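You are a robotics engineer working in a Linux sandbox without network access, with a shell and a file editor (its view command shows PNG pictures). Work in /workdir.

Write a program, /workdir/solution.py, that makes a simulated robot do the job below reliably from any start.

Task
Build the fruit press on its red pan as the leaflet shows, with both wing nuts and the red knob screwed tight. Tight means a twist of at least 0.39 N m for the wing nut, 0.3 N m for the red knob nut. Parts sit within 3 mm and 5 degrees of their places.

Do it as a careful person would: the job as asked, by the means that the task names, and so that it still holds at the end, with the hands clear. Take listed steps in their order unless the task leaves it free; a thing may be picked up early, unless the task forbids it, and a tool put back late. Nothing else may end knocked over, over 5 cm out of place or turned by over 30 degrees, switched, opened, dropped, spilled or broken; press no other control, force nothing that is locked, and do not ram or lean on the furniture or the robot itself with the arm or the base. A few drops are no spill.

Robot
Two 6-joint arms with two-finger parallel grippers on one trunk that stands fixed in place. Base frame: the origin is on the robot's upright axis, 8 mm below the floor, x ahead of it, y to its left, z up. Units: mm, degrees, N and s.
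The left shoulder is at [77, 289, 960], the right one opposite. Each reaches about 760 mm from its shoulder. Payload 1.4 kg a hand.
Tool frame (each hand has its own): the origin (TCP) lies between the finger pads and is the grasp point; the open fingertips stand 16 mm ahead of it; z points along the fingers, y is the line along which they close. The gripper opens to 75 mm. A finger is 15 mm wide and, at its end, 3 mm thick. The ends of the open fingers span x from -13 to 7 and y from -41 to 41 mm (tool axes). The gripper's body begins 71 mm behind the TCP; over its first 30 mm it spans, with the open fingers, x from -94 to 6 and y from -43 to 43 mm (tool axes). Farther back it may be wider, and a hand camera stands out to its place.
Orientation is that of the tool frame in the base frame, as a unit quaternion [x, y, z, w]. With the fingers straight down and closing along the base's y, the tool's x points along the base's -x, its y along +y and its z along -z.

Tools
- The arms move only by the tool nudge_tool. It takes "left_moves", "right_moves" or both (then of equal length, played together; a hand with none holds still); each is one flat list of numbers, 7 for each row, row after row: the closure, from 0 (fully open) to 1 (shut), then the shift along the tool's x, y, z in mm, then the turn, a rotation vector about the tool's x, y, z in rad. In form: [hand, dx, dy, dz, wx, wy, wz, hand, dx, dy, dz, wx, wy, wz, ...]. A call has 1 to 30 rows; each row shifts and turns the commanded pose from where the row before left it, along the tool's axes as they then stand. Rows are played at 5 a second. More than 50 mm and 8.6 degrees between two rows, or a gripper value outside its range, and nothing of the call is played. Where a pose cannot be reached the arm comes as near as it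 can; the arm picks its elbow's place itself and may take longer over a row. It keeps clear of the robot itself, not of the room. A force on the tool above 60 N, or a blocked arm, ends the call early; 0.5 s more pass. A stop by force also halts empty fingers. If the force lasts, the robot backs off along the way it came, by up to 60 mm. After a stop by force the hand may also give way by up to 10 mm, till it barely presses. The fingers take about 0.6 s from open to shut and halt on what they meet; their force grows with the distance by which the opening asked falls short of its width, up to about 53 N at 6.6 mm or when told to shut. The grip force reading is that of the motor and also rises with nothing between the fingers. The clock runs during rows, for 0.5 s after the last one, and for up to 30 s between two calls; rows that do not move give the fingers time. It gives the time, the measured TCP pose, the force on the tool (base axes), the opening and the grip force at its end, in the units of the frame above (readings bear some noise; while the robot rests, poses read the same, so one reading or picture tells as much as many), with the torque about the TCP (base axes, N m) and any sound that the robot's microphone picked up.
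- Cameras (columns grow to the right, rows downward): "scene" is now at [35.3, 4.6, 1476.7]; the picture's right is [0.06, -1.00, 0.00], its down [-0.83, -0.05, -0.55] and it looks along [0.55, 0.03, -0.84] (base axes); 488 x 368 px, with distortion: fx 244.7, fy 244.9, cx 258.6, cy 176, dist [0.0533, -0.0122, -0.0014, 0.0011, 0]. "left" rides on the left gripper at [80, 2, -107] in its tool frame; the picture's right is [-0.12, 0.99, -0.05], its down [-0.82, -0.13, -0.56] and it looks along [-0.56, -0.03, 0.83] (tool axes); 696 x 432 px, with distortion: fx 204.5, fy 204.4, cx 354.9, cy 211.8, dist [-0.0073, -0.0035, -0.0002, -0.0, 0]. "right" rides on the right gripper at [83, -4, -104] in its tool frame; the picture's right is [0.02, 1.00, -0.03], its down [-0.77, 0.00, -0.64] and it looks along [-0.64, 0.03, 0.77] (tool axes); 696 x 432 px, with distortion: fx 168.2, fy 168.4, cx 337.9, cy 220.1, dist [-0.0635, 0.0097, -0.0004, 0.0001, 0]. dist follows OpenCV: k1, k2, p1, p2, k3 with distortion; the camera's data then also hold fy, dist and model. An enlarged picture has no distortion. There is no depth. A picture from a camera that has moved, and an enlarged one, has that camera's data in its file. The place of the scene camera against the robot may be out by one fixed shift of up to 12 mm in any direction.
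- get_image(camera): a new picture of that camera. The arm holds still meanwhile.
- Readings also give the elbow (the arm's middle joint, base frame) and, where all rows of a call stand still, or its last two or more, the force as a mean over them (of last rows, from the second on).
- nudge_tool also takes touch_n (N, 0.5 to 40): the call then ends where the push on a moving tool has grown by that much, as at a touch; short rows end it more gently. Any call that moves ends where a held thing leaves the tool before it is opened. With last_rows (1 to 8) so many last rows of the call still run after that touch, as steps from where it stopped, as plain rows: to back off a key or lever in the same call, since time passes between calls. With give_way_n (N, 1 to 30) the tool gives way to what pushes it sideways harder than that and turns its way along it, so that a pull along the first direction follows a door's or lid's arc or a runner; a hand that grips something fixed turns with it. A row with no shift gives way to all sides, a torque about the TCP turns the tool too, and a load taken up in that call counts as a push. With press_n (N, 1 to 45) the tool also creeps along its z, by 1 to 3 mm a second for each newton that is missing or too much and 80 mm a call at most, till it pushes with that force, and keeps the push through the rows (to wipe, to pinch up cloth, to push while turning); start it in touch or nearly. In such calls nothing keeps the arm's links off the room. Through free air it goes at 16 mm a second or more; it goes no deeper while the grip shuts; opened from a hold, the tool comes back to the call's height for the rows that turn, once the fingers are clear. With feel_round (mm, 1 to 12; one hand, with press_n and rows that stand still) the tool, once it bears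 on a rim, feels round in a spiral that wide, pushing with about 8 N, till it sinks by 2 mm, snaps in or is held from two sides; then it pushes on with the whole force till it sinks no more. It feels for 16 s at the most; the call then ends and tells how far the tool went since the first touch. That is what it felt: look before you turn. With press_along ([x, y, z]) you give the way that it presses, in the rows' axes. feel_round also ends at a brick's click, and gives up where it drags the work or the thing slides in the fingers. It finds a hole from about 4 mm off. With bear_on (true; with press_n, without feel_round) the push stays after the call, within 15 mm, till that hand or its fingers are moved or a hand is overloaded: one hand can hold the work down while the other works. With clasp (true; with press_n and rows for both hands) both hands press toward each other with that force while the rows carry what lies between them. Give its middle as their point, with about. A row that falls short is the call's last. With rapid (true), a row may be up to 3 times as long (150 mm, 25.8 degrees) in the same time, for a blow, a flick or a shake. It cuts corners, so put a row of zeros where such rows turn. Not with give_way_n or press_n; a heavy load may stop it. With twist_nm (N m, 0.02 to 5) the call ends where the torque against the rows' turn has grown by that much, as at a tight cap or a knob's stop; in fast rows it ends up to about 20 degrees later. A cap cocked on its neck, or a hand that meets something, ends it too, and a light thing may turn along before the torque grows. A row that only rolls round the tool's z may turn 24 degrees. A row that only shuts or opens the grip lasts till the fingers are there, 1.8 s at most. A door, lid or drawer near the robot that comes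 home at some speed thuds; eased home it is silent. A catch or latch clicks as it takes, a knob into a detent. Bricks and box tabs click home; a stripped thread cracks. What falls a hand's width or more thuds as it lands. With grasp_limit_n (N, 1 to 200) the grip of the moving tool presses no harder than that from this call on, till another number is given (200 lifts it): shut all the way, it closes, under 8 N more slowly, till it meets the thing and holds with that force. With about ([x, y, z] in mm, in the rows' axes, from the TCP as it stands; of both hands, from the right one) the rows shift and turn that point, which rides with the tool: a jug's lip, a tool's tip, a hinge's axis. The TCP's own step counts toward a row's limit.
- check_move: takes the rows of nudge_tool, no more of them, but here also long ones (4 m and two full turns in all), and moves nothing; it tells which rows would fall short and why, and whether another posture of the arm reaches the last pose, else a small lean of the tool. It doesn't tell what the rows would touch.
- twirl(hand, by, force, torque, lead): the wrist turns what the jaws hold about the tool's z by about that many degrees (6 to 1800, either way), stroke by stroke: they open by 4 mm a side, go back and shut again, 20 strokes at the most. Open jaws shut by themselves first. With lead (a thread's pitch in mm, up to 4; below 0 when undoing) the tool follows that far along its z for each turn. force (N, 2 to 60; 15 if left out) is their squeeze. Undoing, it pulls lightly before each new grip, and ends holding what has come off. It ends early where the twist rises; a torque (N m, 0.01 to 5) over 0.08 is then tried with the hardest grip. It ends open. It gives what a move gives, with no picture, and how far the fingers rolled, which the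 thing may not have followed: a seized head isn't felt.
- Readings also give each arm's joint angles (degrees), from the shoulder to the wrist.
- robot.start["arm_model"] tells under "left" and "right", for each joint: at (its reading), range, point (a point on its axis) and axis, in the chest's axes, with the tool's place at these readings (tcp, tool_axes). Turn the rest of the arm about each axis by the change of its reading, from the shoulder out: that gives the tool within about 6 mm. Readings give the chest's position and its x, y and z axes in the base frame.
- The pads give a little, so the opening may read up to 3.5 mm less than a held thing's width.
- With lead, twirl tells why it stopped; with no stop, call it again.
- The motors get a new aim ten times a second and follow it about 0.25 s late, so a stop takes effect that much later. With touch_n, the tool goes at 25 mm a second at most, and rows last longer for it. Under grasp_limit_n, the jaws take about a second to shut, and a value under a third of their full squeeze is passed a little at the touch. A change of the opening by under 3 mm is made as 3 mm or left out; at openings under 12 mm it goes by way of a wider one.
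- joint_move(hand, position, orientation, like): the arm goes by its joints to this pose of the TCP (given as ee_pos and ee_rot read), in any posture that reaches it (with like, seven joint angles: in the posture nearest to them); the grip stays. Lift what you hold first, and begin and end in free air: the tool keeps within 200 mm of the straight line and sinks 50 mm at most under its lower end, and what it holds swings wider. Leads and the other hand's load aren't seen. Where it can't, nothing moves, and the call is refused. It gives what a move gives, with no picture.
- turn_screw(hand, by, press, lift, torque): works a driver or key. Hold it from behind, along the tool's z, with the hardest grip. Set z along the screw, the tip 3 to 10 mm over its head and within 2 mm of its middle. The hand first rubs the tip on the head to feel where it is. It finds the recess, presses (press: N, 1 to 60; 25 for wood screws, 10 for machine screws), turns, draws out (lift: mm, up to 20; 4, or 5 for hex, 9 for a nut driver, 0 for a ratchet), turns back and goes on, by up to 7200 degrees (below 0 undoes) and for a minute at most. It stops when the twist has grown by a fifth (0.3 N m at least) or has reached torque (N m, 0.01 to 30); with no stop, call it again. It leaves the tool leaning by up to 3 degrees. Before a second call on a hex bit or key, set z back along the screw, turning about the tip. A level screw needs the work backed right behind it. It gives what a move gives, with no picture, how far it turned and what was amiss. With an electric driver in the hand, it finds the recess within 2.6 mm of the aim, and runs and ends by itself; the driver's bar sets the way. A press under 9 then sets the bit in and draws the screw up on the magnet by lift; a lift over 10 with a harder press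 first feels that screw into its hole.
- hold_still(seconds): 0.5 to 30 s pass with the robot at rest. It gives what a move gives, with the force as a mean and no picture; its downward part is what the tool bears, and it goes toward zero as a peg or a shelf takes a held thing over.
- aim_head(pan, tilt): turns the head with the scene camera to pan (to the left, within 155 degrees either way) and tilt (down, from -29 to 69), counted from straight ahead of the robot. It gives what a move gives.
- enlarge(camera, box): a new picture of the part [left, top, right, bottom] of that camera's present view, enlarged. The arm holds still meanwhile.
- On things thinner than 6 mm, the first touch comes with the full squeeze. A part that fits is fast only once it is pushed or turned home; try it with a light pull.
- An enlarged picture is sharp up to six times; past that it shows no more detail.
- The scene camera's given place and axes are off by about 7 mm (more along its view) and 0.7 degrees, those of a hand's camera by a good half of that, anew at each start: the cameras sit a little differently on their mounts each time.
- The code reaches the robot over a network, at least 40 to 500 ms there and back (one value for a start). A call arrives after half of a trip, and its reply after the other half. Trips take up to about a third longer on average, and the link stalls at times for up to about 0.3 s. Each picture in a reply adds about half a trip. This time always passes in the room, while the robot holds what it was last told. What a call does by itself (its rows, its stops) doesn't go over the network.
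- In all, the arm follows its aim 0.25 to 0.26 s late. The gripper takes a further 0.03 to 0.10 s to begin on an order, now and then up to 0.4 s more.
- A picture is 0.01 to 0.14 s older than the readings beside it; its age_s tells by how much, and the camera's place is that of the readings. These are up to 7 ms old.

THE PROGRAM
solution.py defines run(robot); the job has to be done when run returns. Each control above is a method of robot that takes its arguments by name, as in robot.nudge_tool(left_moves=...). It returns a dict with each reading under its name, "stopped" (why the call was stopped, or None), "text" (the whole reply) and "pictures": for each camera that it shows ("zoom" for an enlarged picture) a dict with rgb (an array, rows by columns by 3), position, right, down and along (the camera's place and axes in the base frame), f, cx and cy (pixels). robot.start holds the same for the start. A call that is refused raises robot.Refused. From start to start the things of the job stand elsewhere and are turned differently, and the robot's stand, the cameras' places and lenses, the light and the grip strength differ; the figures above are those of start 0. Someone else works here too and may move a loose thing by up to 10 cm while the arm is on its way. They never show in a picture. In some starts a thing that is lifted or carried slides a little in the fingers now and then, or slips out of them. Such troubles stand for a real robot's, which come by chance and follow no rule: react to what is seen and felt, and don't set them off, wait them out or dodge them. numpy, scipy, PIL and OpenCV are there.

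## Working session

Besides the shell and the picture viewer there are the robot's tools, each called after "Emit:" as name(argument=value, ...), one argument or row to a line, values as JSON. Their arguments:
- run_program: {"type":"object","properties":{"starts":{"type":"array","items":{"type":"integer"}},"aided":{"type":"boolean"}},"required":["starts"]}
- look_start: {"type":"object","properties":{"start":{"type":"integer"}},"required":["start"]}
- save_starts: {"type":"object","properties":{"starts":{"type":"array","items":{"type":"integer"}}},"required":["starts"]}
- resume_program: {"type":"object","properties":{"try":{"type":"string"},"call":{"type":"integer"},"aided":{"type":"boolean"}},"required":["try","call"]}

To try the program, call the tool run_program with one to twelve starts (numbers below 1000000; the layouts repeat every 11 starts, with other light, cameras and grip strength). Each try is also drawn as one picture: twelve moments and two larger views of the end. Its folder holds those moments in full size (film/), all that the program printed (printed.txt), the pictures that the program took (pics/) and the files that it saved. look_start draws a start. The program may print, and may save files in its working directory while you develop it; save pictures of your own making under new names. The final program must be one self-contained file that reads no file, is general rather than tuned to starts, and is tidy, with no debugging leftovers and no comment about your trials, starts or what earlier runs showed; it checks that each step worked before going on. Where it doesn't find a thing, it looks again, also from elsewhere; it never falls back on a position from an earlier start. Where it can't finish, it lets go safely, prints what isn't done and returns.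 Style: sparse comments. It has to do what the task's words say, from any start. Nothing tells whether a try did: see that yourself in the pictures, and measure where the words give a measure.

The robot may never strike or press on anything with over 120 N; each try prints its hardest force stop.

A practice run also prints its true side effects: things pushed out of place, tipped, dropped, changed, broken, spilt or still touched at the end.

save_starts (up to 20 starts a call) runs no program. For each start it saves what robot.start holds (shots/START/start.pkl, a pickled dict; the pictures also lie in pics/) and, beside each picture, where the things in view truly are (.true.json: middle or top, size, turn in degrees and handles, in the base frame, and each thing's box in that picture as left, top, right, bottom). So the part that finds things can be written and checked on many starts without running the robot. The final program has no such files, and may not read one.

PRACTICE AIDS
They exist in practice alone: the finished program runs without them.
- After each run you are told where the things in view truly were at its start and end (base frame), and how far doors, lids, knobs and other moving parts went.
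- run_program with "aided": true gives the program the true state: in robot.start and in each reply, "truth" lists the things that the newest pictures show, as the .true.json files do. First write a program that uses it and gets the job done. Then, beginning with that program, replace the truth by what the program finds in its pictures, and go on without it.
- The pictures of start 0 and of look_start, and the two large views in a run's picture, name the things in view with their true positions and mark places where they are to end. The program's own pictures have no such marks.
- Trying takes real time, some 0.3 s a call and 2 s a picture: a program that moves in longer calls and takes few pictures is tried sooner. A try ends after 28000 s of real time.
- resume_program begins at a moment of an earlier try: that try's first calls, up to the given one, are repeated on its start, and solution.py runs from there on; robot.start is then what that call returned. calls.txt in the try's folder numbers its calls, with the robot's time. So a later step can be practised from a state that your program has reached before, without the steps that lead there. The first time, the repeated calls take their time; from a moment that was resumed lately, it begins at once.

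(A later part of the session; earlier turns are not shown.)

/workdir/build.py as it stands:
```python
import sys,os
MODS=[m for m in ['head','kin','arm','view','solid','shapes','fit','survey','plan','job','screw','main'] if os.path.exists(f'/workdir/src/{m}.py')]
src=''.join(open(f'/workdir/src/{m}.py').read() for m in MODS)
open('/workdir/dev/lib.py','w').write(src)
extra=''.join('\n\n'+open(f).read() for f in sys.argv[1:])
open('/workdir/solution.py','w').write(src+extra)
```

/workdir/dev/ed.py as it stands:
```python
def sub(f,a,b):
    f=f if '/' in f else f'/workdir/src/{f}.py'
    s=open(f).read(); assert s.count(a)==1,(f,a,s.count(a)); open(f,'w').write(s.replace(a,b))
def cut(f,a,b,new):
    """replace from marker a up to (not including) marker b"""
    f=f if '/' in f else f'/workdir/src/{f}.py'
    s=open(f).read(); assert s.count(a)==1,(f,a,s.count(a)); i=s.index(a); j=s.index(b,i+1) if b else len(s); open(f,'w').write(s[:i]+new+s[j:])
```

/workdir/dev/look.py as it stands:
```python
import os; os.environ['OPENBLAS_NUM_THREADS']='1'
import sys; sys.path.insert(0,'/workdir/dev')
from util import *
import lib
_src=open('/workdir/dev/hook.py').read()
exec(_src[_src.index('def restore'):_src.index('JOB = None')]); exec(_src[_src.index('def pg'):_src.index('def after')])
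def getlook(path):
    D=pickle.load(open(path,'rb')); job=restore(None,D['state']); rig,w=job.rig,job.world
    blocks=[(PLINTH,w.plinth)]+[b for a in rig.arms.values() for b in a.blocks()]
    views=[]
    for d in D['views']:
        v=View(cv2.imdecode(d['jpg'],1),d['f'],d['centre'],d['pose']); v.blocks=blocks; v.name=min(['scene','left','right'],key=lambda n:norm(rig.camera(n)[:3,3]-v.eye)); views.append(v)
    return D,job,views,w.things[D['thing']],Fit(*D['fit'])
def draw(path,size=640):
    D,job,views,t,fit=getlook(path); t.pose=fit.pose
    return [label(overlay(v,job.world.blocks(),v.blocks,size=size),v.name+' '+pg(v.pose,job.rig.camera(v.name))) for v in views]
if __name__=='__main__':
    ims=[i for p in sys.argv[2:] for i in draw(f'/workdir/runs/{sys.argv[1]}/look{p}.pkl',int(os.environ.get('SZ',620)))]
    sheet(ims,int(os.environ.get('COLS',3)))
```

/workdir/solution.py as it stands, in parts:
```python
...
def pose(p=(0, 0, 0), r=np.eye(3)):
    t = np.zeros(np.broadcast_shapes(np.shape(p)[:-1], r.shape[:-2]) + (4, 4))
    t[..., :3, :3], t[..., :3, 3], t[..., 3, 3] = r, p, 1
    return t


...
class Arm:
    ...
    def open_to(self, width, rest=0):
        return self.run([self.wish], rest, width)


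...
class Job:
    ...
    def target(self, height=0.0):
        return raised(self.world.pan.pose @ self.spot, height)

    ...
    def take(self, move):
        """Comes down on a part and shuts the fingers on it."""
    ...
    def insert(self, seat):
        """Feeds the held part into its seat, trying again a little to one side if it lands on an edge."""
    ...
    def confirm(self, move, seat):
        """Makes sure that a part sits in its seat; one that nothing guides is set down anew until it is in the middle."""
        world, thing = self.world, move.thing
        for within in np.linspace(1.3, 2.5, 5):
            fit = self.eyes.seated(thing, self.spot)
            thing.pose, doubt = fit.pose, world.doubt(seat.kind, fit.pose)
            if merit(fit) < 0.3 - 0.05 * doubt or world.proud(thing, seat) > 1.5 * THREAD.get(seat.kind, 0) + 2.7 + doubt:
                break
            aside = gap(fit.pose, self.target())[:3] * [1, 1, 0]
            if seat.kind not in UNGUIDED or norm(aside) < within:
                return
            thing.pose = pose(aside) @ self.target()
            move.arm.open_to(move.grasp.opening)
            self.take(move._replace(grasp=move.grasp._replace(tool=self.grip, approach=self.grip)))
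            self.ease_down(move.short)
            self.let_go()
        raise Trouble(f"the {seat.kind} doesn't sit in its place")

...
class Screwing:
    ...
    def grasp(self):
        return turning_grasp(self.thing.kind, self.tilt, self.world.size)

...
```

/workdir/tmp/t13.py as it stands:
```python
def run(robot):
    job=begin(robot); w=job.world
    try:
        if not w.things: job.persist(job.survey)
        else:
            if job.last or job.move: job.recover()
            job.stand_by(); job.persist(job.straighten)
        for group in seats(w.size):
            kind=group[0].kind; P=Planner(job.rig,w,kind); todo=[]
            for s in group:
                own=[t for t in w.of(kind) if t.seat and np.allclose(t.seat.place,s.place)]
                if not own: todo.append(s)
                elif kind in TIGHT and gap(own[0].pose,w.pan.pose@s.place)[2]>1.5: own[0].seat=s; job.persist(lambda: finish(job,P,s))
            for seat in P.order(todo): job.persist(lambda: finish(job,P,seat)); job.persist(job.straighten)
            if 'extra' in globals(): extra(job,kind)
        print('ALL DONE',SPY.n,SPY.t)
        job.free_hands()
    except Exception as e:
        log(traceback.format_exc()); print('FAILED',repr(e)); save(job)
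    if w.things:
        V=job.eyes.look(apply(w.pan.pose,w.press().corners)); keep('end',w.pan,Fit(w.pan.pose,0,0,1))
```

```bash
cd /workdir; grep -v anchor runs/039_start32/log.txt | cut -c1-130 | head -70
```

```text
 576     0   648   ASKEW []
 576     0   651 MOVE plate [ 369.4 -114.1  752.6] left direct cost 0.4 tilt 30 w 20.5 short 0.0
 582  1093   662     WATCH [-3.1  2.9 -2.6] [ 1.2 -0.8  0.2] 0.00/0.0 0.54/1.0 0.60/1.4 0.70/1.6 0.70/1.0
 584  1093   664     standing q0.63 s1.7 [-0.  -0.1  0.5][ 0.  -0.4 -0. ]
 587  1102   667     descended [-0.1 -0.8  0.8][-0.2  0.  -0. ] [ 0.1 -0.9 -0.6]
 588  1104   669     gripped 19.5 [ 0.1 -0.9  1. ] [ 0.3  0.5 -0.3]
 592  1108   677     in_hand q0.77 s2.8 [ 0.8 -1.4 -0. ][ 0.1  0.6 -0. ]
 595  1117   683     aimed [-0.3  0.2 -0.8] [ 4.8 -1.8  0.3]
 596  1120   685     sink 86.4 [ 0.2 -0.  -0.2] [ 1.  -0.9 -0.9] 19.5
 597  1122   686     sink 47.2 [-1.   0.7 -0.4] [ 1.8  0.  -1. ] 19.5
 598  1124   688     sink 8.0 [-1.3  0.7 -2.7] [ 1.2  0.1 -0.6] 19.5
 602  1132   696     aimed [0.6 0.2 0.4] [ 1.1  0.  -0.6]
 603  1134   698     sink -0.5 [-0.6  0.6 -2.1] [-0.1  0.8 -0.1] 19.5
 608  1138   705   SEATED plate q0.66 s1.0 [ 0.6 -2.4  1.1][-0.4 -0.  -0. ]
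 614  1152   712     descended [-0.4  0.3 -0.1][ 0.1  0.  -0.1] [-1.   0.5 -0.1]
 619  1162   737     aimed [0.4 0.5 0.3] [-3.2  0.9 -0.8]
 620  1164   741     sink -0.5 [ 0.1  0.4 -2.5] [-0.2  0.3 -0.4] 19.5
 625  1168   749   SEATED plate q0.66 s1.0 [ 1.1 -0.   1. ][-0.5 -0.   0. ]
 630  1180   754     descended [ 0.1 -1.2  0.7][-0.1 -0.1 -0. ] [0.2 0.1 0. ]
 635  1190   772     aimed [ 0.9 -0.3  2.6] [-1.4  0.8  0.1]
 636  1192   776     sink -0.5 [-0.5 -0.2 -0.4] [1.3 0.3 0.2] 19.5
 641  1196   783   SEATED plate q0.67 s1.0 [ 0.3 -0.8  1. ][-0.5 -0.1  0. ]
 646  1208   789     descended [ 0.1 -0.7  0.5][-0.1 -0.1 -0.3] [-1.   0.   0.3]
 651  1218   810     aimed [-0.5  0.   0.5] [-1.7  0.1 -1.1]
 652  1220   815     sink -0.5 [-0.4 -0.3 -0.2] [-1.4  0.3 -1. ] 19.1
 657  1224   822   SEATED plate q0.65 s1.0 [0.2 1.6 1.1][-0.5 -0.   0. ]
 662  1235   828     descended [-0.1  0.6 -0.5][ 0.1  0.1 -0. ] [0.  0.8 0.3]
 667  1245   849     aimed [ 0.  -1.   1.2] [ 0.2 -0.3 -1.1]
 668  1247   854     sink -0.5 [-0.1 -0.4 -0.5] [-3.   1.5  0.2] 19.1
 673  1251   861   SEATED plate q0.68 s1.0 [ 1.4 -0.1  1.1][-0.5 -0.1  0. ]
 675  1260   865 STATE 675 
 678  1260   870   ASKEW []
 678  1260   870 Traceback (most recent call last):
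  File "solution.py", line 2727, in run
    if 'extra' in globals(): extra(job,kind)
                             ~~~~~^^^^^^^^^^
  File "solution.py", line 2737, in extra
    if kind=='plate': raise RuntimeError('stop')
                      ^^^^^^^^^^^^^^^^^^^^^^^^^^
RuntimeError: stop

 678  1260   870 STATE 678 
```

```bash
cd /workdir && cat > tmp/e41.py <<'EOF'
import sys; sys.path.insert(0,'dev')
from ed import *
sub('job','''            thing.pose = pose(aside) @ self.target()
            move.arm.open_to(move.grasp.opening)
            self.take(move._replace(grasp=move.grasp._replace(tool=self.grip, approach=self.grip)))
''','''            thing.pose = pose(aside) @ self.target()
            grip = self.grip @ pose([0, -0.5 * aside @ move.arm.goal[:3, 1], 0])
            move.arm.open_to(move.grasp.opening)
            self.take(move._replace(grasp=move.grasp._replace(tool=grip, approach=grip)))
''')
EOF
python3 tmp/e41.py && python3 build.py dev/hook.py tmp/t13.py && cp solution.py tmp/sol_040.py
```

```text
(no output)
```

Emit:
run_program(
  starts=[33,34,35,36],
  aided=true,
)

```text
start 33: the program ran to its end; ended at 3072 s after 1393 calls; force stops 0; side effects: none; picture: runs/040_start33/film.png
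truly, at the start (base frame, mm): press pan middle [570.0, 83.0, 839.0], turned -96.0 degrees; foot ring middle [574.0, 381.0, 762.0], turned -129.0 degrees; oak stave middle [499.0, -147.0, 800.0], turned -137.0 degrees; oak stave middle [573.0, -178.0, 800.0], turned -81.0 degrees; oak stave middle [472.0, -121.0, 800.0], turned 86.0 degrees; oak stave middle [688.0, -291.0, 795.0], turned 127.0 degrees; oak stave middle [663.0, -112.0, 795.0], turned 3.0 degrees; oak stave middle [727.0, -131.0, 795.0], turned -101.0 degrees; oak stave middle [772.0, -175.0, 795.0], turned 62.0 degrees; oak stave middle [678.0, -192.0, 795.0], turned 173.0 degrees; long sleeve middle [522.0, -255.0, 783.0], turned 155.0 degrees; short sleeve middle [468.0, -259.0, 774.0], turned -105.0 degrees; long sleeve middle [487.0, -203.0, 783.0], turned -140.0 degrees; short sleeve middle [477.0, -321.0, 774.0], turned -8.0 degrees; top hoop middle [414.0, 365.0, 762.0], turned -92.0 degrees; press plate middle [408.0, -158.0, 815.0], turned 114.0 degrees
truly, at the end (base frame, mm): press pan middle [568.0, 82.0, 839.0], turned -98.0 degrees; foot ring middle [578.0, 81.0, 773.0], turned -98.0 degrees; oak stave middle [610.0, 39.0, 815.0], turned -143.0 degrees; oak stave middle [585.0, 133.0, 815.0], turned -9.0 degrees; oak stave middle [629.0, 74.0, 815.0], turned 82.0 degrees; oak stave middle [619.0, 113.0, 815.0], turned 127.0 degrees; oak stave middle [570.0, 30.0, 815.0], turned -8.0 degrees; oak stave middle [526.0, 88.0, 815.0], turned -98.0 degrees; oak stave middle [546.0, 123.0, 815.0], turned 37.0 degrees; oak stave middle [536.0, 50.0, 815.0], turned 127.0 degrees; long sleeve middle [590.0, 169.0, 806.0], turned -62.0 degrees; short sleeve middle [589.0, 168.0, 874.0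], turned -126.0 degrees; long sleeve middle [565.0, -7.0, 806.0], turned -70.0 degrees; short sleeve middle [565.0, -7.0, 874.0], turned -4.0 degrees; top hoop middle [577.0, 81.0, 845.0], turned -98.0 degrees; press plate middle [578.0, 82.0, 827.0], turned 162.0 degrees
232 the stave is no longer where it was
571 askew 2
584 askew 1
The nut is tight at 0.63 N m.
The nut is tight at 0.70 N m.
1051 the hand met something
1178 the hand met something
The knob is tight at 0.49 N m.
ALL DONE 1390 3064.3

start 34: the program ran to its end; ended at 1929 s after 746 calls; force stops 0; side effects: none; picture: runs/040_start34/film.png
truly, at the start (base frame, mm): press pan middle [388.0, -153.0, 843.0], turned -96.0 degrees; foot ring middle [273.0, 156.0, 763.0], turned 109.0 degrees; oak stave middle [315.0, -414.0, 802.0], turned 111.0 degrees; oak stave middle [347.0, -454.0, 802.0], turned 88.0 degrees; oak stave middle [375.0, -408.0, 802.0], turned -84.0 degrees; oak stave middle [473.0, -420.0, 797.0], turned 176.0 degrees; oak stave middle [505.0, -385.0, 797.0], turned -22.0 degrees; oak stave middle [489.0, -494.0, 797.0], turned -38.0 degrees; oak stave middle [561.0, -546.0, 797.0], turned 179.0 degrees; oak stave middle [399.0, -572.0, 802.0], turned 88.0 degrees; long sleeve middle [268.0, -537.0, 785.0], turned -71.0 degrees; short sleeve middle [273.0, -384.0, 776.0], turned 15.0 degrees; long sleeve middle [270.0, -469.0, 785.0], turned -151.0 degrees; short sleeve middle [283.0, -568.0, 776.0], turned -139.0 degrees; top hoop middle [433.0, 137.0, 763.0], turned -67.0 degrees; press plate middle [207.0, -411.0, 818.0], turned 163.0 degrees
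truly, at the end (base frame, mm): press pan middle [387.0, -153.0, 843.0], turned -96.0 degrees; foot ring middle [397.0, -154.0, 775.0], turned 84.0 degrees; oak stave middle [451.0, -160.0, 819.0], turned -96.0 degrees; oak stave middle [432.0, -196.0, 819.0], turned -141.0 degrees; oak stave middle [403.0, -100.0, 819.0], turned -6.0 degrees; oak stave middle [439.0, -119.0, 819.0], turned 130.0 degrees; oak stave middle [391.0, -207.0, 819.0], turned 174.0 degrees; oak stave middle [355.0, -188.0, 819.0], turned -51.0 degrees; oak stave middle [363.0, -111.0, 819.0], turned -140.0 degrees; oak stave middle [343.0, -149.0, 819.0], turned -96.0 degrees; long sleeve middle [406.0, -63.0, 810.0], turned 19.0 degrees; short sleeve middle [406.0, -62.0, 880.0], turned 62.0 degrees; long sleeve middle [387.0, -245.0, 809.0], turned 98.0 degrees; short sleeve middle [387.0, -245.0, 880.0], turned -122.0 degrees; top hoop middle [396.0, -154.0, 850.0], turned -96.0 degrees; press plate middle [397.0, -153.0, 831.0], turned 136.0 degrees
The nut is tight at 0.68 N m.
674 the fingers have missed the nut
713 there is no clear way for the arm
FAILED RuntimeError('seeking too long')

start 35: the program ran to its end; ended at 883 s after 566 calls; force stops 0; side effects: none; picture: runs/040_start35/film.png
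truly, at the start (base frame, mm): press pan middle [496.0, -108.0, 824.0], turned -77.0 degrees; foot ring middle [344.0, 139.0, 746.0], turned 85.0 degrees; oak stave middle [543.0, -373.0, 784.0], turned -70.0 degrees; oak stave middle [422.0, -390.0, 784.0], turned 102.0 degrees; oak stave middle [478.0, -370.0, 784.0], turned 29.0 degrees; oak stave middle [500.0, -514.0, 784.0], turned 85.0 degrees; oak stave middle [655.0, -417.0, 779.0], turned 28.0 degrees; oak stave middle [639.0, -356.0, 779.0], turned 123.0 degrees; oak stave middle [644.0, -535.0, 779.0], turned 29.0 degrees; oak stave middle [674.0, -484.0, 779.0], turned 143.0 degrees; long sleeve middle [442.0, -355.0, 768.0], turned -18.0 degrees; short sleeve middle [492.0, -421.0, 758.0], turned 5.0 degrees; long sleeve middle [431.0, -312.0, 768.0], turned 76.0 degrees; short sleeve middle [458.0, -520.0, 758.0], turned 92.0 degrees; top hoop middle [517.0, 145.0, 746.0], turned 74.0 degrees; press plate middle [365.0, -344.0, 800.0], turned -75.0 degrees
truly, at the end (base frame, mm): press pan middle [496.0, -108.0, 824.0], turned -77.0 degrees; foot ring middle [505.0, -105.0, 758.0], turned 103.0 degrees; oak stave middle [549.0, -132.0, 800.0], turned 58.0 degrees; oak stave middle [557.0, -93.0, 800.0], turned 103.0 degrees; oak stave middle [533.0, -60.0, 800.0], turned -31.0 degrees; oak stave middle [477.0, -151.0, 800.0], turned 149.0 degrees; oak stave middle [453.0, -117.0, 800.0], turned 103.0 degrees; oak stave middle [493.0, -54.0, 800.0], turned -166.0 degrees; oak stave middle [517.0, -157.0, 800.0], turned 13.0 degrees; oak stave middle [460.0, -78.0, 800.0], turned -121.0 degrees; long sleeve middle [546.0, -181.0, 768.0], turned -131.0 degrees; short sleeve middle [492.0, -421.0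, 758.0], turned 5.0 degrees; long sleeve middle [524.0, -193.0, 791.0], turned 142.0 degrees; short sleeve middle [458.0, -520.0, 758.0], turned 92.0 degrees; top hoop middle [517.0, 145.0, 746.0], turned 74.0 degrees; press plate middle [365.0, -344.0, 800.0], turned -75.0 degrees
382 the long sleeve doesn't sit in its place
440 the long sleeve doesn't sit in its place
494 askew 1
507 no arm can bring a long sleeve to its place
521 no arm can bring a long sleeve to its place
535 no arm can bring a long sleeve to its place
549 no arm can bring a long sleeve to its place
563 no arm can bring a long sleeve to its place
FAILED RuntimeError('too many troubles')

start 36: the program ran to its end; ended at 2421 s after 1191 calls; force stops 0; side effects: none; picture: runs/040_start36/film.png
truly, at the start (base frame, mm): press pan middle [559.0, 142.0, 829.0], turned -69.0 degrees; foot ring middle [379.0, 401.0, 747.0], turned -42.0 degrees; oak stave middle [534.0, -119.0, 787.0], turned 96.0 degrees; oak stave middle [540.0, -178.0, 787.0], turned 96.0 degrees; oak stave middle [573.0, -228.0, 787.0], turned 97.0 degrees; oak stave middle [583.0, -322.0, 787.0], turned 139.0 degrees; oak stave middle [779.0, -256.0, 782.0], turned 6.0 degrees; oak stave middle [685.0, -169.0, 782.0], turned -108.0 degrees; oak stave middle [711.0, -230.0, 782.0], turned 133.0 degrees; oak stave middle [678.0, -96.0, 782.0], turned 93.0 degrees; long sleeve middle [456.0, -234.0, 770.0], turned 76.0 degrees; short sleeve middle [453.0, -127.0, 760.0], turned -156.0 degrees; long sleeve middle [460.0, -195.0, 770.0], turned 178.0 degrees; short sleeve middle [507.0, -290.0, 760.0], turned -54.0 degrees; top hoop middle [540.0, 424.0, 747.0], turned 136.0 degrees; press plate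 middle [375.0, -158.0, 804.0], turned -167.0 degrees
truly, at the end (base frame, mm): press pan middle [557.0, 140.0, 829.0], turned -71.0 degrees; foot ring middle [566.0, 143.0, 759.0], turned -71.0 degrees; oak stave middle [585.0, 90.0, 804.0], turned -161.0 degrees; oak stave middle [616.0, 118.0, 804.0], turned -116.0 degrees; oak stave middle [591.0, 193.0, 804.0], turned 154.0 degrees; oak stave middle [619.0, 161.0, 804.0], turned 109.0 degrees; oak stave middle [548.0, 196.0, 804.0], turned 19.0 degrees; oak stave middle [516.0, 168.0, 804.0], turned -116.0 degrees; oak stave middle [541.0, 93.0, 804.0], turned 154.0 degrees; oak stave middle [513.0, 125.0, 804.0], turned 109.0 degrees; long sleeve middle [597.0, 53.0, 795.0], turned -178.0 degrees; short sleeve middle [598.0, 53.0, 868.0], turned 143.0 degrees; long sleeve middle [535.0, 233.0, 795.0], turned -159.0 degrees; short sleeve middle [535.0, 232.0, 868.0], turned 89.0 degrees; top hoop middle [566.0, 143.0, 836.0], turned 109.0 degrees; press plate middle [566.0, 144.0, 817.0], turned -115.0 degrees
712 a nut has been moved
The nut is tight at 0.47 N m.
The nut is tight at 0.64 N m.
The knob is tight at 0.50 N m.
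ALL DONE 1188 2415.7
```

```bash
cd /workdir
awk '$1>=345 && $1<=510' runs/040_start35/log.txt | cut -c1-150
```

```text
 348   586   821     anchor q0.44 s1.7 [-0.1 -0.3  0.6][ 0.   0.  -0.1]
 348   586   822   SEATED stave q0.72 s2.2 [-0.4  0.2  0.8][ 0.  -0.1 -0.2]
 350   594   826 STATE 350 
 353   594   830     anchor q0.52 s3.0 [-1.1  0.  -0. ][ 0.  -0.  -0.3]
 353   594   832   ASKEW []
 353   594   832 MOVE long sleeve [ 424.8 -308.3  737.8] right direct cost 3.4 tilt 45 w 17.7 short 28.7
 358   607   843     WATCH [-2.1 -1.2 -0.5] [-0.6  0.1  0.4] 0.52/1.1 0.58/1.4 0.68/1.0 0.69/2.0 0.74/2.0
 361   610   848     WATCH [-2.8 -1.  -0.8] [ 0.1 -0.1 -0.2] 0.46/0.8 0.48/0.9 0.60/1.3 0.66/0.8 0.68/1.0
 363   610   850     standing q0.71 s1.3 [ 1.3 -0.9 -0.8][-0.2 -0.1 -0. ]
 366   618   854     descended [0.6 0.4 1.5][-0.3 -0.4  0.3] [ 0.   0.1 -0.6]
 367   619   855     gripped 16.9 [0.7 0.5 1.5] [0.3 0.7 0.3]
 371   622   863     PRESS MOVED [ 496.5 -102.2  749.4] 104.0
 371   622   863     anchor q0.46 s0.5 [ 0.  0. -0.][ 0. -0. -0.]
 371   622   863     in_hand q0.57 s1.6 [ 1.   0.  -0.1][-0.1 -0.4  0.1]
 373   627   868     aimed [ 0.4  0.1 -0.4] [-0.1  0.5 -0.4]
 374   630   871     sink 145.2 [0.3 0.4 0.2] [ 0.1  1.5 -0.4] 16.9
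 375   632   873     sink 106.4 [ 0.2  0.5 -0. ] [ 0.3 -0.1 -0.3] 16.9
 376   634   876     sink 67.5 [ 0.   1.  -0.3] [ 0.6  1.  -0.3] 16.9
 377   636   879     sink 28.7 [ 0.   1.1 -1. ] [-0.2  1.  -0.2] 16.9
 382   639   885     PRESS MOVED [ 496.8 -100.9  750.6] 104.6
 382   639   885     anchor q0.45 s1.6 [-0. -0.  0.][-0. -0. -0.]
 382   639   885   SEATED long sleeve q0.45 s0.3 [-0.8  1.   0.1][ 2.  -0.9  0. ]
 382   639   885 TROUBLE the long sleeve doesn't sit in its place ['run', 'persist', '<lambda>', 'finish', 'fill', 'confirm']
 382   639   885 STATE 382 to recover
 398   648   902     anchor q0.53 s2.6 [-0.6 -0.2 -0.3][-0.  -0.  -0.5]
 398   648   903     standing q0.64 s1.3 [-1.4 -0.8  2.2][-0.1 -0.2 -0.4]
 398   648   903     standing q0.53 s1.9 [-0.7  0.  -1.1][-0.   0.1  0. ]
 398   648   903     standing q0.56 s1.8 [-0.8  0.1  1. ][-0.1 -0.2 -0. ]
 398   648   903     standing q0.88 s1.0 [-0.1  0.   0.1][-0.  0.  0.]
 398   648   904     standing q0.69 s1.0 [-0.  -0.2 -0. ][ 0.   0.  -0.3]
 398   648   904     standing q0.64 s1.9 [-0.8  0.8  1.1][-0.  -0.1  0. ]
 398   648   904     standing q0.63 s2.0 [ 0.   0.  -0.2][ 0.1 -0.1 -0. ]
 398   648   904     standing q0.57 s1.8 [-2.7 -1.   0.4][-0.5 -0.7 -0. ]
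 398   648   904     standing q0.71 s2.0 [-1.2  0.7  1.5][ 0.  -0.1  0. ]
 398   648   904     standing q0.52 s1.6 [ 0.3 -0.6 -0.7][-0.1  0.2 -0.1]
 398   648   904     standing q0.73 s1.0 [-0.1  0.1  0.1][-0.1 -0.1 -0.2]
 398   648   904 STATE 398 recovered
 398   648   905 MOVE long sleeve [ 436.  -351.2  737.8] right direct cost 3.4 tilt 45 w 17.7 short 28.7
 402   660   913     WATCH [0.  1.  0.1] [ 0.3  0.5 -0.8] 0.58/2.0 0.59/1.7 0.65/1.7 0.65/1.3 0.70/1.0
 405   663   917     WATCH [-0.2 -0.1 -0. ] [0.8 0.8 0.4] 0.48/1.0 0.54/2.0 0.62/1.7 0.66/1.1 0.69/1.7
 407   663   919     standing q0.69 s1.7 [ 0.5 -0.6 -0.7][ 0.1 -0.2  0. ]
 410   670   922     descended [ 0.1  0.4 -0.6][-0.1 -0.  -0.2] [-0.4  0.2  0.3]
 411   672   924     gripped 16.9 [-0.2  0.5  0.3] [ 0.1  0.  -0.5]
 416   679   935     anchor q0.46 s0.5 [-0.5 -0.5 -0.8][ 0.  -0.  -0.6]
 416   679   935     in_hand q0.48 s1.6 [ 2.9  0.9 -3.1][ 0.3  4.3 -0.4]
 419   679   939     anchor q0.44 s0.9 [-0.4 -0.3 -0.4][ 0.  -0.  -0.5]
 419   679   940     in_hand q0.41 s1.6 [ 5.4  1.8 -3.8][-0.1  4.2  0.2]
 420   684   944     aimed [-0.5  1.7 -1.4] [-0.1 -0.2 -0.4]
 423   684   946     anchor q0.45 s0.4 [-0.7 -0.2 -0.8][ 0.  -0.  -0.7]
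 423   684   947     in_hand q0.42 s1.6 [-0.1  0.6 -0.1][ 0.6  0.5 -0.6]
 426   684   950     anchor q0.42 s0.9 [-0.6 -0.4 -0.6][ 0.  -0.  -0.7]
 426   684   951     in_hand q0.41 s1.6 [ 2.   0.9 -0.8][ 0.8  1.  -0.7]
 428   691   957     aimed [-0.2  0.7  1.3] [0.4 1.5 0.3]
 430   698   969     SHAKEN
 430   698   969     sink 145.2 [-1.   3.8 -2.7] [ 0.4 -0.6  0.2] 16.8
 431   700   972     sink 105.2 [-1.6  5.3 -4. ] [-0.2 -1.3  1.5] 16.8
 433   706   987     SHAKEN
 433   706   987     sink 65.3 [-4.3  6.2 -1.8] [ 0.8 -0.4 -1.7] 16.8
 435   712  1004     SHAKEN
 435   712  1004     sink 25.3 [-4.   5.9 -0.8] [ 1.6 -0.5  0.2] 16.8
 440   716  1012     anchor q0.42 s1.5 [-0.7  0.3 -0.1][-0.   0.  -0.4]
 440   716  1013   SEATED long sleeve q0.20 s0.7 [ 0.3 -0.7 23.9][1.3 0.5 0. ]
 440   716  1013 TROUBLE the long sleeve doesn't sit in its place ['run', 'persist', '<lambda>', 'finish', 'fill', 'confirm']
 440   716  1013 STATE 440 to recover
 456   725  1031     PRESS MOVED [ 495.5 -100.8  750.1] 103.8
 456   725  1031     anchor q0.52 s2.6 [-0.  0.  0.][ 0.  0. -0.]
 456   725  1032     standing q0.60 s1.4 [-1.6 -0.7  2. ][ 0.1 -0.1 -0.4]
 456   725  1032     standing q0.54 s1.8 [-0.8  0.  -1.2][-0.1  0.1  0. ]
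 456   725  1033     standing q0.55 s1.7 [-0.3  0.  -0.8][-0.1 -0.5 -0.2]
 456   725  1033     standing q0.88 s1.0 [-0.1  0.   0.1][-0.  0.  0.]
 456   725  1033     standing q0.69 s1.0 [-0.  -0.2 -0. ][ 0.   0.  -0.3]
 456   725  1033     standing q0.59 s2.0 [-0.8  0.8  1.1][-0.1 -0.1  0. ]
 456   725  1033     standing q0.61 s2.0 [ 0.1 -0.  -0.2][ 0.1 -0.1  0. ]
 456   725  1033     standing q0.58 s1.3 [-0.9  1.2 -0.1][-0.1 -0.2 -0. ]
 456   725  1033     standing q0.30 s1.9 [-5.3 -1.2  1.3][ 0. -0. -0.]
 456   725  1034     standing q0.54 s1.5 [ 0.  -0.2 -0.1][-0.1  0.1 -0.1]
 456   725  1034     standing q0.73 s1.0 [-0.1  0.1  0.1][-0.1 -0.1 -0.3]
 456   725  1034   SEEK [[ 519.9 -187.2  785.3]]
 460   747  1069   FOUND long sleeve [ 471.4 -109.8  737.8] up 1.00 least 0.42 q0.22 s0.2
 460   747  1069 STATE 460 recovered
 460   747  1069 MOVE long sleeve [ 515.8 -189.7  761.9] right direct cost 6.0 tilt 60 w 17.7 short 22.9
 463   763  1079     WATCH [-1.3 -0.7 -0.1] [-0.4 -0.4  1. ] 0.64/0.9 0.69/1.0 0.82/1.0 0.84/1.0 0.87/1.0
 465   766  1082     WATCH [-1.4 -0.4 -1.4] [-0.5  0.   0.7] 0.00/0.0 0.66/0.6 0.67/1.0 0.82/1.0 0.83/1.0
 467   766  1084     standing q0.66 s1.5 [ 0.6  0.9 -0.9][-0.2 -0.3  0. ]
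 470   773  1088     descended [-0.1  0.5  0.3][-0.1 -0.1  0. ] [ 0.2 -0.9  0.2]
 471   774  1090     gripped 16.4 [-0.1  0.9  0.2] [-0.1  0.3 -0.2]
 475   779  1099     anchor q0.38 s0.8 [ 0.5 -0.1 -0.1][ 0.  -0.  -0.7]
 475   779  1099     in_hand q0.68 s2.3 [-1.1  0.7  1.7][ 0.3 -1.2 -0.6]
 479   788  1108     aimed [-0.9 -0.3 -2.7] [ 3.  -0.1  1.2]
 480   790  1112     sink 145.2 [-0.2 -0.3  1. ] [-1.  -0.1 -0.7] 16.4
 481   792  1115     sink 114.6 [-0.5 -0.1 -0.5] [-0.9 -0.3  0. ] 16.4
 482   794  1118     sink 84.1 [-0.3 -0.2  0.1] [ 0.8 -0.1  0.7] 16.4
 483   795  1121     sink 53.5 [-0.4 -0.2 -0.1] [-0.7  0.2  0. ] 16.4
 484   797  1124     sink 22.9 [ 0.1  0.1 -0.1] [-0.2  0.2 -0.4] 16.4
 489   800  1132     anchor q0.43 s2.5 [ 0.7 -0.1  0.4][-0.  -0.   0.4]
 489   800  1132   SEATED long sleeve q0.62 s1.8 [-0.8  1.9  0.1][ 0.1  0.2 -0. ]
 491   809  1137 STATE 491 
 494   809  1141     anchor q0.48 s2.9 [-0.2  0.1  0.2][ 0.  -0.  -0.1]
 494   809  1142   ASKEW ['[-0.2 -0.7  1. ][-5.5 -0.1 -0.4][-52.8   0. ]']
 500   826  1154     descended [1.1 1.1 0.8][ 0.3 -0.2  0.3] [-0.7  0.9 -0.1]
 507   837  1167     anchor q0.50 s2.9 [0.1 0.2 0.3][ 0.  -0.  -0.2]
 507   837  1168   ASKEW []
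 507   837  1169 TROUBLE no arm can bring a long sleeve to its place ['persist', '<lambda>', 'finish', 'fill', 'next_move']
 507   837  1169 STATE 507 to recover
```

```bash
cd /workdir && ls runs/040_start35/look{37,38,41,42,44}*; COLS=4 SZ=480 python3 dev/look.py 040_start35 371_hand 416_hand 426_hand 382_seat
```

```text
runs/040_start35/look371_hand.pkl
runs/040_start35/look382_seat.pkl
runs/040_start35/look416_hand.pkl
runs/040_start35/look419_hand.pkl
runs/040_start35/look423_hand.pkl
runs/040_start35/look426_hand.pkl
runs/040_start35/look440_seat.pkl
```

View /workdir/tmp/a.png

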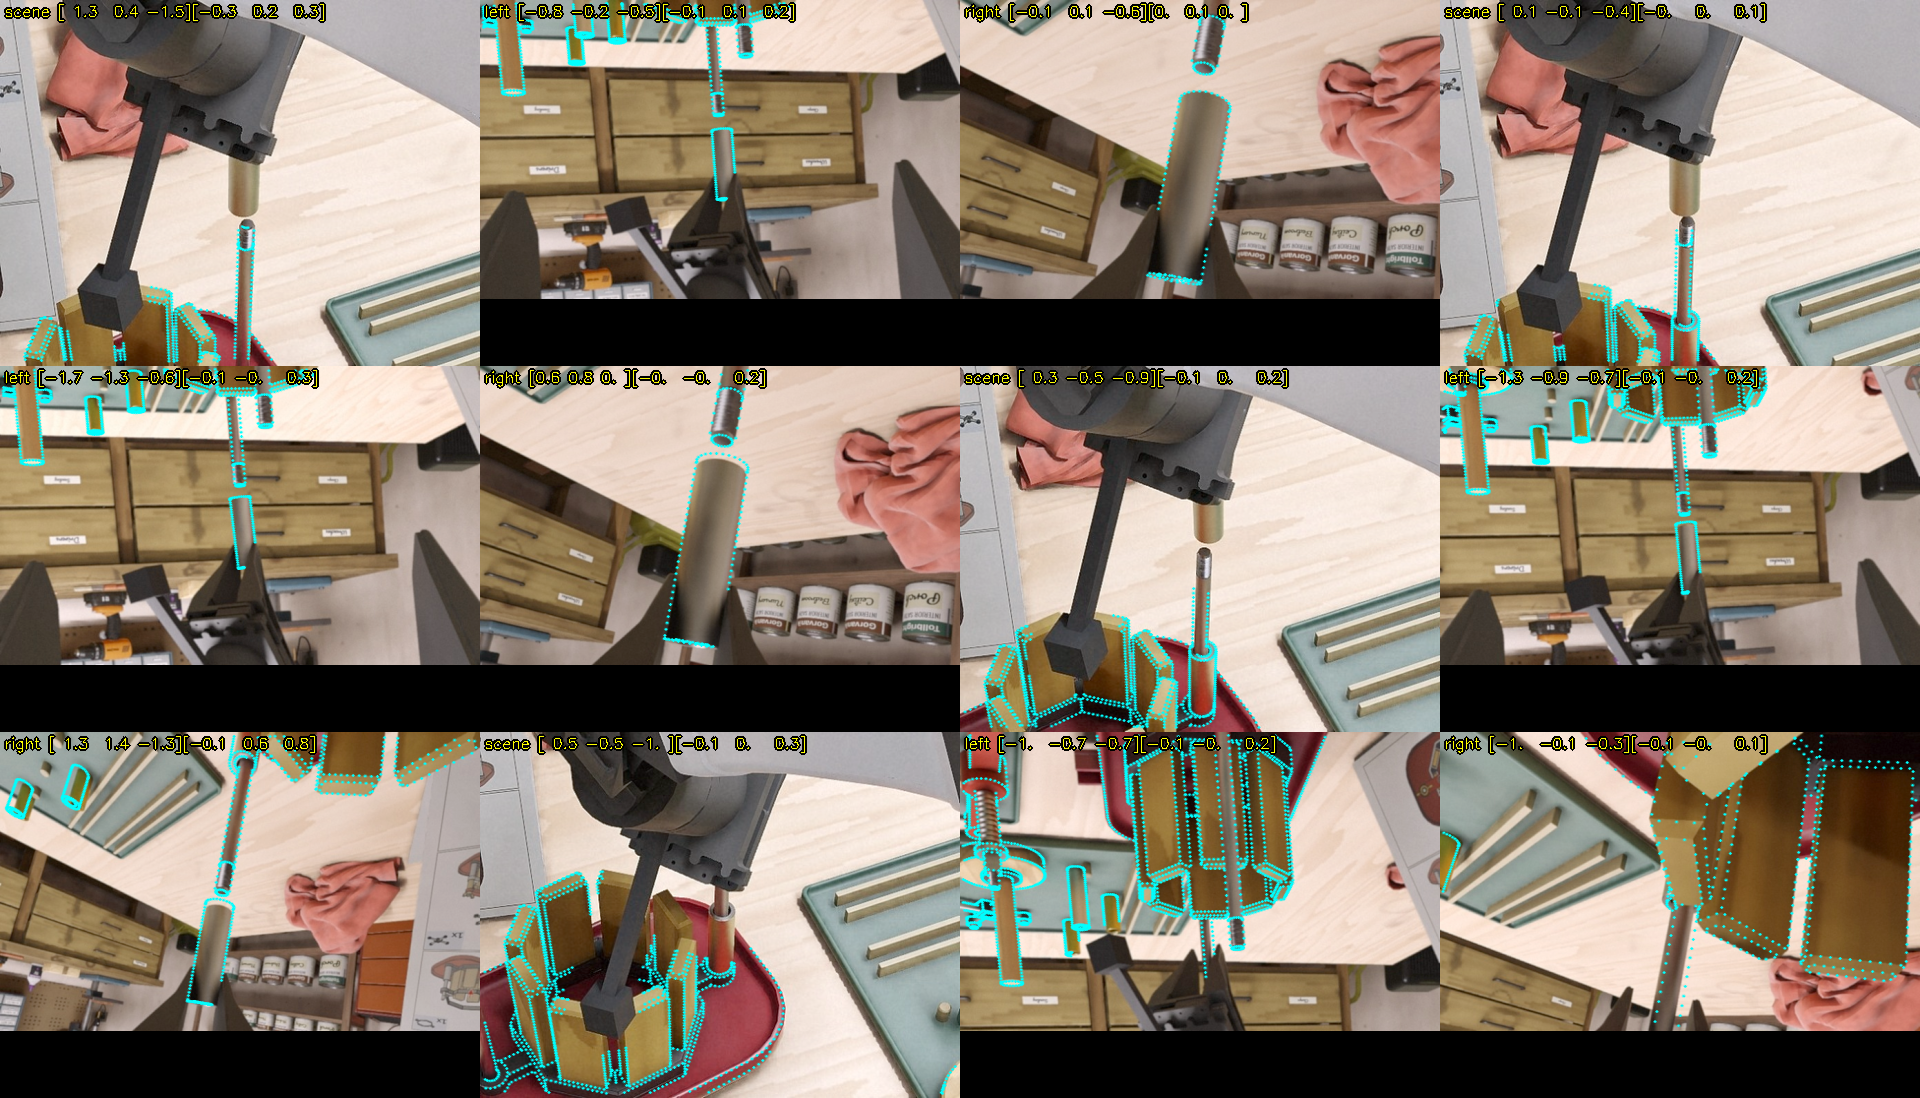

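```bash
cd /workdir && awk '$1>=655 && $1<=760' runs/040_start34/log.txt | cut -c1-150 | head -50; ls runs/040_start34/look{66,67,68,69,7}*
```

```text
 660  1436  1914 STATE 660 
 663  1436  1918     anchor q0.51 s2.6 [-0.3  0.2 -0.2][ 0. -0. -0.]
 663  1436  1919   ASKEW []
 663  1436  1923 MOVE nut [ 171.8 -231.6  757.1] right STAGE cost 9.3 tilt -15 w 19.5 short 0.0
 667  1452  1934     WATCH [1.7 2.3 1.1] [-0.5  0.7  0.2] 0.57/0.6 0.66/0.2
 669  1452  1935     standing q0.55 s0.2 [-0.4  0.6 -0. ][-0.   0.  -3.4]
 672  1460  1939     descended [-1.3  0.3 -0.1][-0.1  0.2 -0. ] [-0.3 -0.5  0.4]
 674  1464  1942 TROUBLE the fingers have missed the nut ['<lambda>', 'finish', 'fill', 'pick', 'take']
 674  1464  1942 STATE 674 to recover
 693  1472  1961     anchor q0.60 s1.1 [-0.2 -0.1 -0. ][ 0.  -0.  -0.1]
 693  1472  1962     standing q0.68 s1.5 [-0.   0.1 -1.1][-0.2  0.1  0. ]
 693  1472  1962     standing q0.41 s1.4 [-1.1 -1.8 -0.7][-0.  -0.1 10.4]
 693  1472  1962     standing q0.52 s0.9 [ 0.2 -1.1 -2.5][ 0.1 -0.1 -0.6]
 693  1472  1962   SEEK [[ 171.4 -231.4  757.1]]
 713  1745  2333 TROUBLE there is no clear way for the arm ['recover', 'seek', 'travel', 'route']
 713  1745  2333 STATE 713 to recover
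 731  1745  2350     anchor q0.55 s2.8 [-0.2 -0.  -0.3][ 0.  -0.  -0.1]
 731  1745  2351     standing q0.74 s1.5 [ 0.3 -0.1 -1. ][-0.1 -0.1 -0. ]
 731  1745  2351     standing q0.44 s1.1 [ 0.1 -0.3 -1.7][-0.1  0.1 -1.3]
 743  1906  2567 Traceback (most recent call last):
 743  1906  2567 STATE 743 
runs/040_start34/look663_lean.pkl
runs/040_start34/look669_stand.pkl
runs/040_start34/look693_seek.pkl
runs/040_start34/look693_stand.pkl
runs/040_start34/look731_stand.pkl
runs/040_start34/look73_stand.pkl
runs/040_start34/look746_end.pklls: cannot access 'runs/040_start34/look67*': No such file or directory
ls: cannot access 'runs/040_start34/look68*': No such file or directory
```

```bash
cd /workdir && awk '($1>=222 && $1<=262) || ($1>=1030 && $1<=1230)' runs/040_start33/log.txt | grep -v "anchor\|ASKEW \[\]" | cut -c1-140 | awk '{if ($0 ~ /standing/ && $1==p) next; p=($0 ~ /standing/)?$1:""; print}'; echo; awk '($1>=700 && $1<=745)' runs/040_start36/log.txt | cut -c1-140
```

```text
 222   479   646 STATE 222 
 225   479   651 MOVE stave [ 672.2 -191.1  747.7] right direct cost 4.3 tilt 75 w 11.0 short 0.0
 228   489   658     WATCH [ 0.4  1.2 -1. ] [-0.1 -0.4  1. ] 0.76/1.0 0.80/0.7 0.80/0.2 0.83/1.0 0.84/0.7
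 230   492   661     WATCH [-0.7  0.1 -1.7] [0.3 0.8 0.3] 0.00/0.0 0.76/0.5 0.81/0.2 0.87/1.0 0.88/0.4
 232   492   663     standing q0.00 s0.0 [0. 0. 0.][ 0. -0. -0.]
 232   492   663 TROUBLE the stave is no longer where it was ['persist', '<lambda>', 'finish', 'fill', 'pick']
 232   492   663 STATE 232 to recover
 248   502   685     standing q0.77 s1.0 [-0.1 -0.3  0.9][ 0.2 -0.1  0.1]
 248   502   687 STATE 248 recovered
 248   502   694 MOVE stave [ 567.6 -177.9  750.9] right STAGE cost 0.7 tilt 23 w 31.5 short 0.0
 251   527   705     WATCH [ 0.3  1.  -1.9] [ 0.5 -0.5 -0.1] 0.70/0.5 0.71/1.0 0.73/1.0 0.77/1.0 0.82/1.0
 253   530   708     WATCH [-0.6  0.8 -0.2] [-4.1 -1.   0. ] 0.71/1.0 0.71/1.0 0.82/1.0 0.83/1.0 0.85/1.0
 255   530   711     standing q0.84 s2.0 [0.1 0.1 0.8][ 0.1 -0.2 -1.3]
 258   539   716     descended [-1.1  1.8 -0.3][0.1 0.  0.2] [0.8 0.7 0.8]
 259   540   717     gripped 30.7 [-0.4  1.6  2. ] [-1.   0.1  0.3]
1031  2264  3158     SHAKEN
1031  2264  3158     sink -1.7 [ 1.2 -0.6 -9. ] [ 1.8 -0.9  3. ] 29.0
1032  2266  3168     sink 19.3 [ 0.2 -1.9 10.8] [-1.3 -0.4 -6.1] 29.0
1035  2266  3178     in_hand q0.46 s2.1 [-1.  -2.2  1.8][ 0.5 -2.  -0.4]
1038  2266  3197     in_hand q0.49 s2.1 [-1.1 -2.2  1.7][ 0.3 -1.9 -0.2]
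1042  2282  3220     aimed [-0.7 -0.4 -3.6] [ 1.6 -0.4  0.3]
1044  2290  3241     SHAKEN
1044  2290  3241     sink -1.7 [ -1.4   0.1 -12. ] [-0.9 -1.6  2.5] 29.0
1045  2292  3245     sink 19.3 [-1.2 -0.9 -3.8] [-1.2  0.8 -1.3] 29.0
1048  2292  3250     in_hand q0.50 s1.9 [-1.4  1.8  0.4][-0.2 -2.2  0.1]
1051  2301  3264 TROUBLE the hand met something ['finish', 'fill', 'insert', 'aim', 'settle']
1051  2301  3264 STATE 1051 to recover
1055  2306  3275     in_hand q0.54 s1.3 [ 1.7 -0.4 -1.9][ 0.1  0.4 -0.1]
1056  2310  3277     aimed [ 0.1  1.4 -1.8] [ 0.8  0.7 -0.3]
1057  2312  3280     sink -2.5 [ 0.2  1.1 -1.8] [-1.7  1.1  2. ] 29.0
1075  2323  3305     standing q0.72 s3.0 [ 0.6 -0.5 -0.6][-0.  -0.1 -0. ]
1075  2323  3305 STATE 1075 recovered
1075  2323  3305 MOVE knob [438.6  23.5 746.5] left direct cost 4.1 tilt 45 w 29.4 short 0.0
1079  2343  3313     WATCH [ 0.8  0.1 -1.6] [-0.2 -0.5  0.7] 0.49/1.0
1081  2343  3315     standing q0.49 s1.0 [-1.8  0.6  1. ][-0.1 -0.3  0. ]
1084  2352  3319     descended [-0.5  0.4 -1.2][ 0.2 -0.1 -0.1] [-0.5  0.3  0.4]
1085  2354  3320     gripped 28.8 [-0.4  0.2 -0.7] [0.1 0.3 0.5]
1089  2358  3331     in_hand q0.46 s1.8 [0.2 0.3 3.1][ 0.  -0.9 -0.1]
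1092  2358  3339     in_hand q0.44 s1.9 [0.3 0.4 2.8][-1.2 -0.3  1.2]
1096  2374  3350     aimed [ 0.3 -0.3 -5.4] [-0.9  1.4 -0.2]
1098  2382  3372     SHAKEN
1098  2382  3372     sink -1.7 [ -2.8  -0.6 -11.5] [1.  1.2 2.9] 28.8
1099  2384  3377     sink 19.3 [-0.7 -1.5 -2.1] [-1.   0.9 -0.3] 28.8
1102  2384  3383     in_hand q0.43 s1.9 [-0.2  0.5 -0.5][ 0.9  0.6 -0.9]
1105  2384  3390     in_hand q0.42 s1.9 [-0.4  0.4 -0.5][ 0.5  0.  -0.5]
1109  2400  3400     aimed [ 0.7 -0.3  3.1] [-0.2  0.2  0.1]
1111  2407  3429     SHAKEN
1111  2407  3429     sink -1.7 [ 1.6  0.1 -9.2] [1.1 0.9 3.6] 28.8
1112  2409  3437     sink 19.3 [ 0.7 -0.6 10.2] [-1.4  0.4 -0.7] 29.0
1115  2409  3447     in_hand q0.45 s2.1 [-0.3 -1.3  1.3][ 0.4 -1.8 -0.3]
1118  2409  3464     in_hand q0.44 s2.1 [-0.2 -1.2  1.2][-0.  -1.8  0.1]
1121  2424  3481     aimed [-0.5 -0.1  1.3] [ 2.4 -0.7  0. ]
1123  2431  3504     SHAKEN
1123  2431  3504     sink -1.7 [ -1.5   1.  -11.5] [-1.6  0.4  0. ] 28.8
1124  2433  3509     sink 19.3 [-0.1  0.2 -0.1] [-0.5  0.9 -0.1] 28.8
1127  2433  3515     in_hand q0.46 s1.9 [-1.7  0.5  0.9][ 0.2 -0.5 -0.2]
1130  2433  3522     in_hand q0.47 s1.9 [-1.7  0.6  0.8][-0.  -0.3 -0. ]
1131  2443  3526     aimed [ 0.3 -0.4  0.9] [1.6 0.5 0.7]
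1133  2450  3549     SHAKEN
1133  2450  3549     sink -1.7 [ -2.3   0.8 -11.8] [-2.5  0.4  0.8] 28.8
1134  2453  3555     sink 19.3 [-0.7  0.3 -1.5] [ 0.1 -0.6  0.6] 28.8
1137  2453  3560     in_hand q0.47 s1.9 [ 1.9  0.5 -1.5][ 0.2  0.6 -0.2]
1140  2453  3569     in_hand q0.45 s1.9 [ 1.8  0.5 -1.6][-0.2  0.3  0.2]
1143  2467  3577     aimed [-0.   0.7 -1.1] [ 1.5 -0.4 -0.7]
1145  2474  3601     SHAKEN
1145  2474  3601     sink -1.7 [ -2.1   2.5 -12.1] [ 0.6 -0.5  2.7] 28.8
1146  2476  3605     sink 19.3 [-0.2  0.9 -3.2] [-1.4 -0.3 -1. ] 28.8
1149  2476  3611     in_hand q0.43 s1.9 [-0.9  1.7  0.9][ 0.5 -0.2 -0.5]
1152  2476  3620     in_hand q0.47 s1.9 [-0.9  1.9  0.7][-0.  -0.8 -0. ]
1156  2493  3631     aimed [-0.1  0.1 -0.1] [ 1.4 -0.5  0.9]
1158  2500  3659     SHAKEN
1158  2500  3659     sink -1.7 [-0.4 -0.6 -9.2] [ 1.4 -0.5  1.7] 28.8
1159  2502  3666     sink 19.3 [-1.4 -1.6  2.1] [-0.5 -0.1 -0.5] 29.0
1162  2502  3672     in_hand q0.49 s2.1 [-0.1 -3.6  0.7][ 0.5 -1.4 -0.2]
1166  2515  3683     aimed [-1.2  0.6 -1.2] [ 1.  -0.1 -0.2]
1168  2522  3706     SHAKEN
1168  2522  3706     sink -1.7 [ -2.9   0.8 -11.7] [-0.2  0.3  0.9] 28.8
1169  2524  3711     sink 19.3 [-1.4 -0.2 -4.2] [-1.6  0.   0. ] 28.8
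1172  2524  3717     in_hand q0.48 s1.9 [ 1.   3.2 -1.3][-0.2 -0.1  0.1]
1175  2524  3727     in_hand q0.50 s1.9 [ 1.   3.2 -1.6][-0.9 -0.1  0.7]
1178  2539  3736 TROUBLE the hand met something ['finish', 'fill', 'insert', 'aim', 'settle']
1178  2539  3736 STATE 1178 to recover
1182  2543  3746     in_hand q0.54 s1.4 [-0.3 -1.8  0. ][ 0.6  1.4 -0.5]
1183  2547  3749     aimed [-1.1  0.5 -1.5] [ 0.6  0.  -0.8]
1184  2550  3751     sink -2.5 [-0.7  0.2 -1.9] [ 0.  -0.6  2.1] 28.8
1202  2560  3778     standing q0.65 s3.0 [ 0.8 -0.9 -0.6][ 0.2 -0.  -0. ]
1202  2560  3778 STATE 1202 recovered
1202  2560  3779 MOVE knob [438.8  23.1 746.5] left direct cost 7.1 tilt 45 w 29.4 short 0.0
1206  2581  3788     WATCH [-0.8 -0.5 -2.3] [-0.8  0.1  0. ] 
1208  2581  3791     standing q0.49 s1.0 [-1.7  0.5  1. ][-0.1 -0.2 -0. ]
1211  2590  3795     descended [-1.2  0.7 -1.2][ 0.1  0.  -0.3] [-0.7  0.1  0. ]
1212  2592  3796     gripped 28.8 [-1.2  0.8 -0.8] [ 0.2 -0.4  1.3]
1216  2596  3807     in_hand q0.45 s1.9 [0.1 0.3 2.8][-0.4 -0.1  0.4]
1219  2596  3816     in_hand q0.45 s1.9 [0.1 0.2 2.7][-1.1  0.3  1.1]
1222  2610  3825     aimed [ 0.   0.4 -0.3] [ 4.8 -1.3  1.4]
1224  2617  3854     SHAKEN
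1224  2617  3854     sink -1.7 [ 1.5 -0.1 -8.6] [-1.1  0.4  1.5] 29.0
1229  2621  3865   SEATED knob q0.56 s2.8 [-0.6  1.1  7.8][-0.6 -0.1 -0. ]

 703  1272  1583     anchor q0.54 s1.1 [-0.5 -0.5 -0. ][ 0.  -0.  -0.2]
 703  1272  1584   SEATED beam q0.59 s2.4 [-0.5 -0.5 -1.5][ 0.3 -0.1  0.1]
 705  1281  1589 STATE 705 
 708  1281  1593     anchor q0.51 s2.8 [-1.  -0.9  0.4][ 0.  -0.   0.1]
 708  1281  1594   ASKEW []
 708  1281  1595 MOVE nut [327.1  32.1 737.1] left direct cost 3.5 tilt 45 w 20.1 short 0.0
 712  1293  1603     WATCH [-2.1 -0.9 -2.2] [ 0.1  0.4 -0.5] 0.07/1.7 0.67/1.8 0.69/1.1
 712  1293  1603 TROUBLE a nut has been moved ['<lambda>', 'finish', 'fill', 'pick', 'approach']
 712  1293  1603 STATE 712 to recover
 728  1301  1619     anchor q0.65 s1.0 [-1.2 -0.4 -0.1][-0. -0.  0.]
 728  1301  1620     standing q0.72 s1.0 [-0.   0.1  0.2][-0.1 -0.1 -0. ]
 728  1301  1620     standing q0.65 s3.0 [ 0.6 -0.2 -1. ][ 0.3 -0.   0. ]
 728  1301  1620     standing q0.59 s3.0 [ 0.8 -0.3 -0.5][ 0.2 -0.1  0.7]
 728  1301  1621     standing q0.02 s3.0 [ 1.2  0.8 -0.3][ 0.   0.  -2.1]
 728  1301  1621   SEEK [[327.1  32.1 737.1]]
 730  1301  1647   FOUND nut [367.9  85.6 736.6] up 1.00 least 0.42 q0.59 s3.0
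 730  1301  1647 STATE 730 recovered
 730  1301  1647 MOVE nut [367.9  85.6 736.6] left direct cost 5.4 tilt 45 w 45.0 short 0.0
 734  1339  1663     WATCH [-1.  -0.6 -1.7] [ 0.   0.6 -0.3] 0.54/1.8 0.58/1.0 0.62/0.9
 736  1339  1665     standing q0.60 s0.9 [-0.7  2.   1.1][-0.   0.1 -1.4]
 740  1348  1669     descended [ 0.6 -0.  -0.2][-0.  0.  0.] [-0.1  0.2 -0.5]
 741  1350  1671     gripped 43.9 [1.2 0.1 0. ] [0.2 0.  1.2]
 745  1354  1678     anchor q0.56 s0.9 [-0.3 -0.2  0.2][-0.  -0.   0.2]
 745  1354  1678     in_hand q0.60 s1.8 [ 0.5 -0.3  2.3][-0.9  0.1 -1.3]
```

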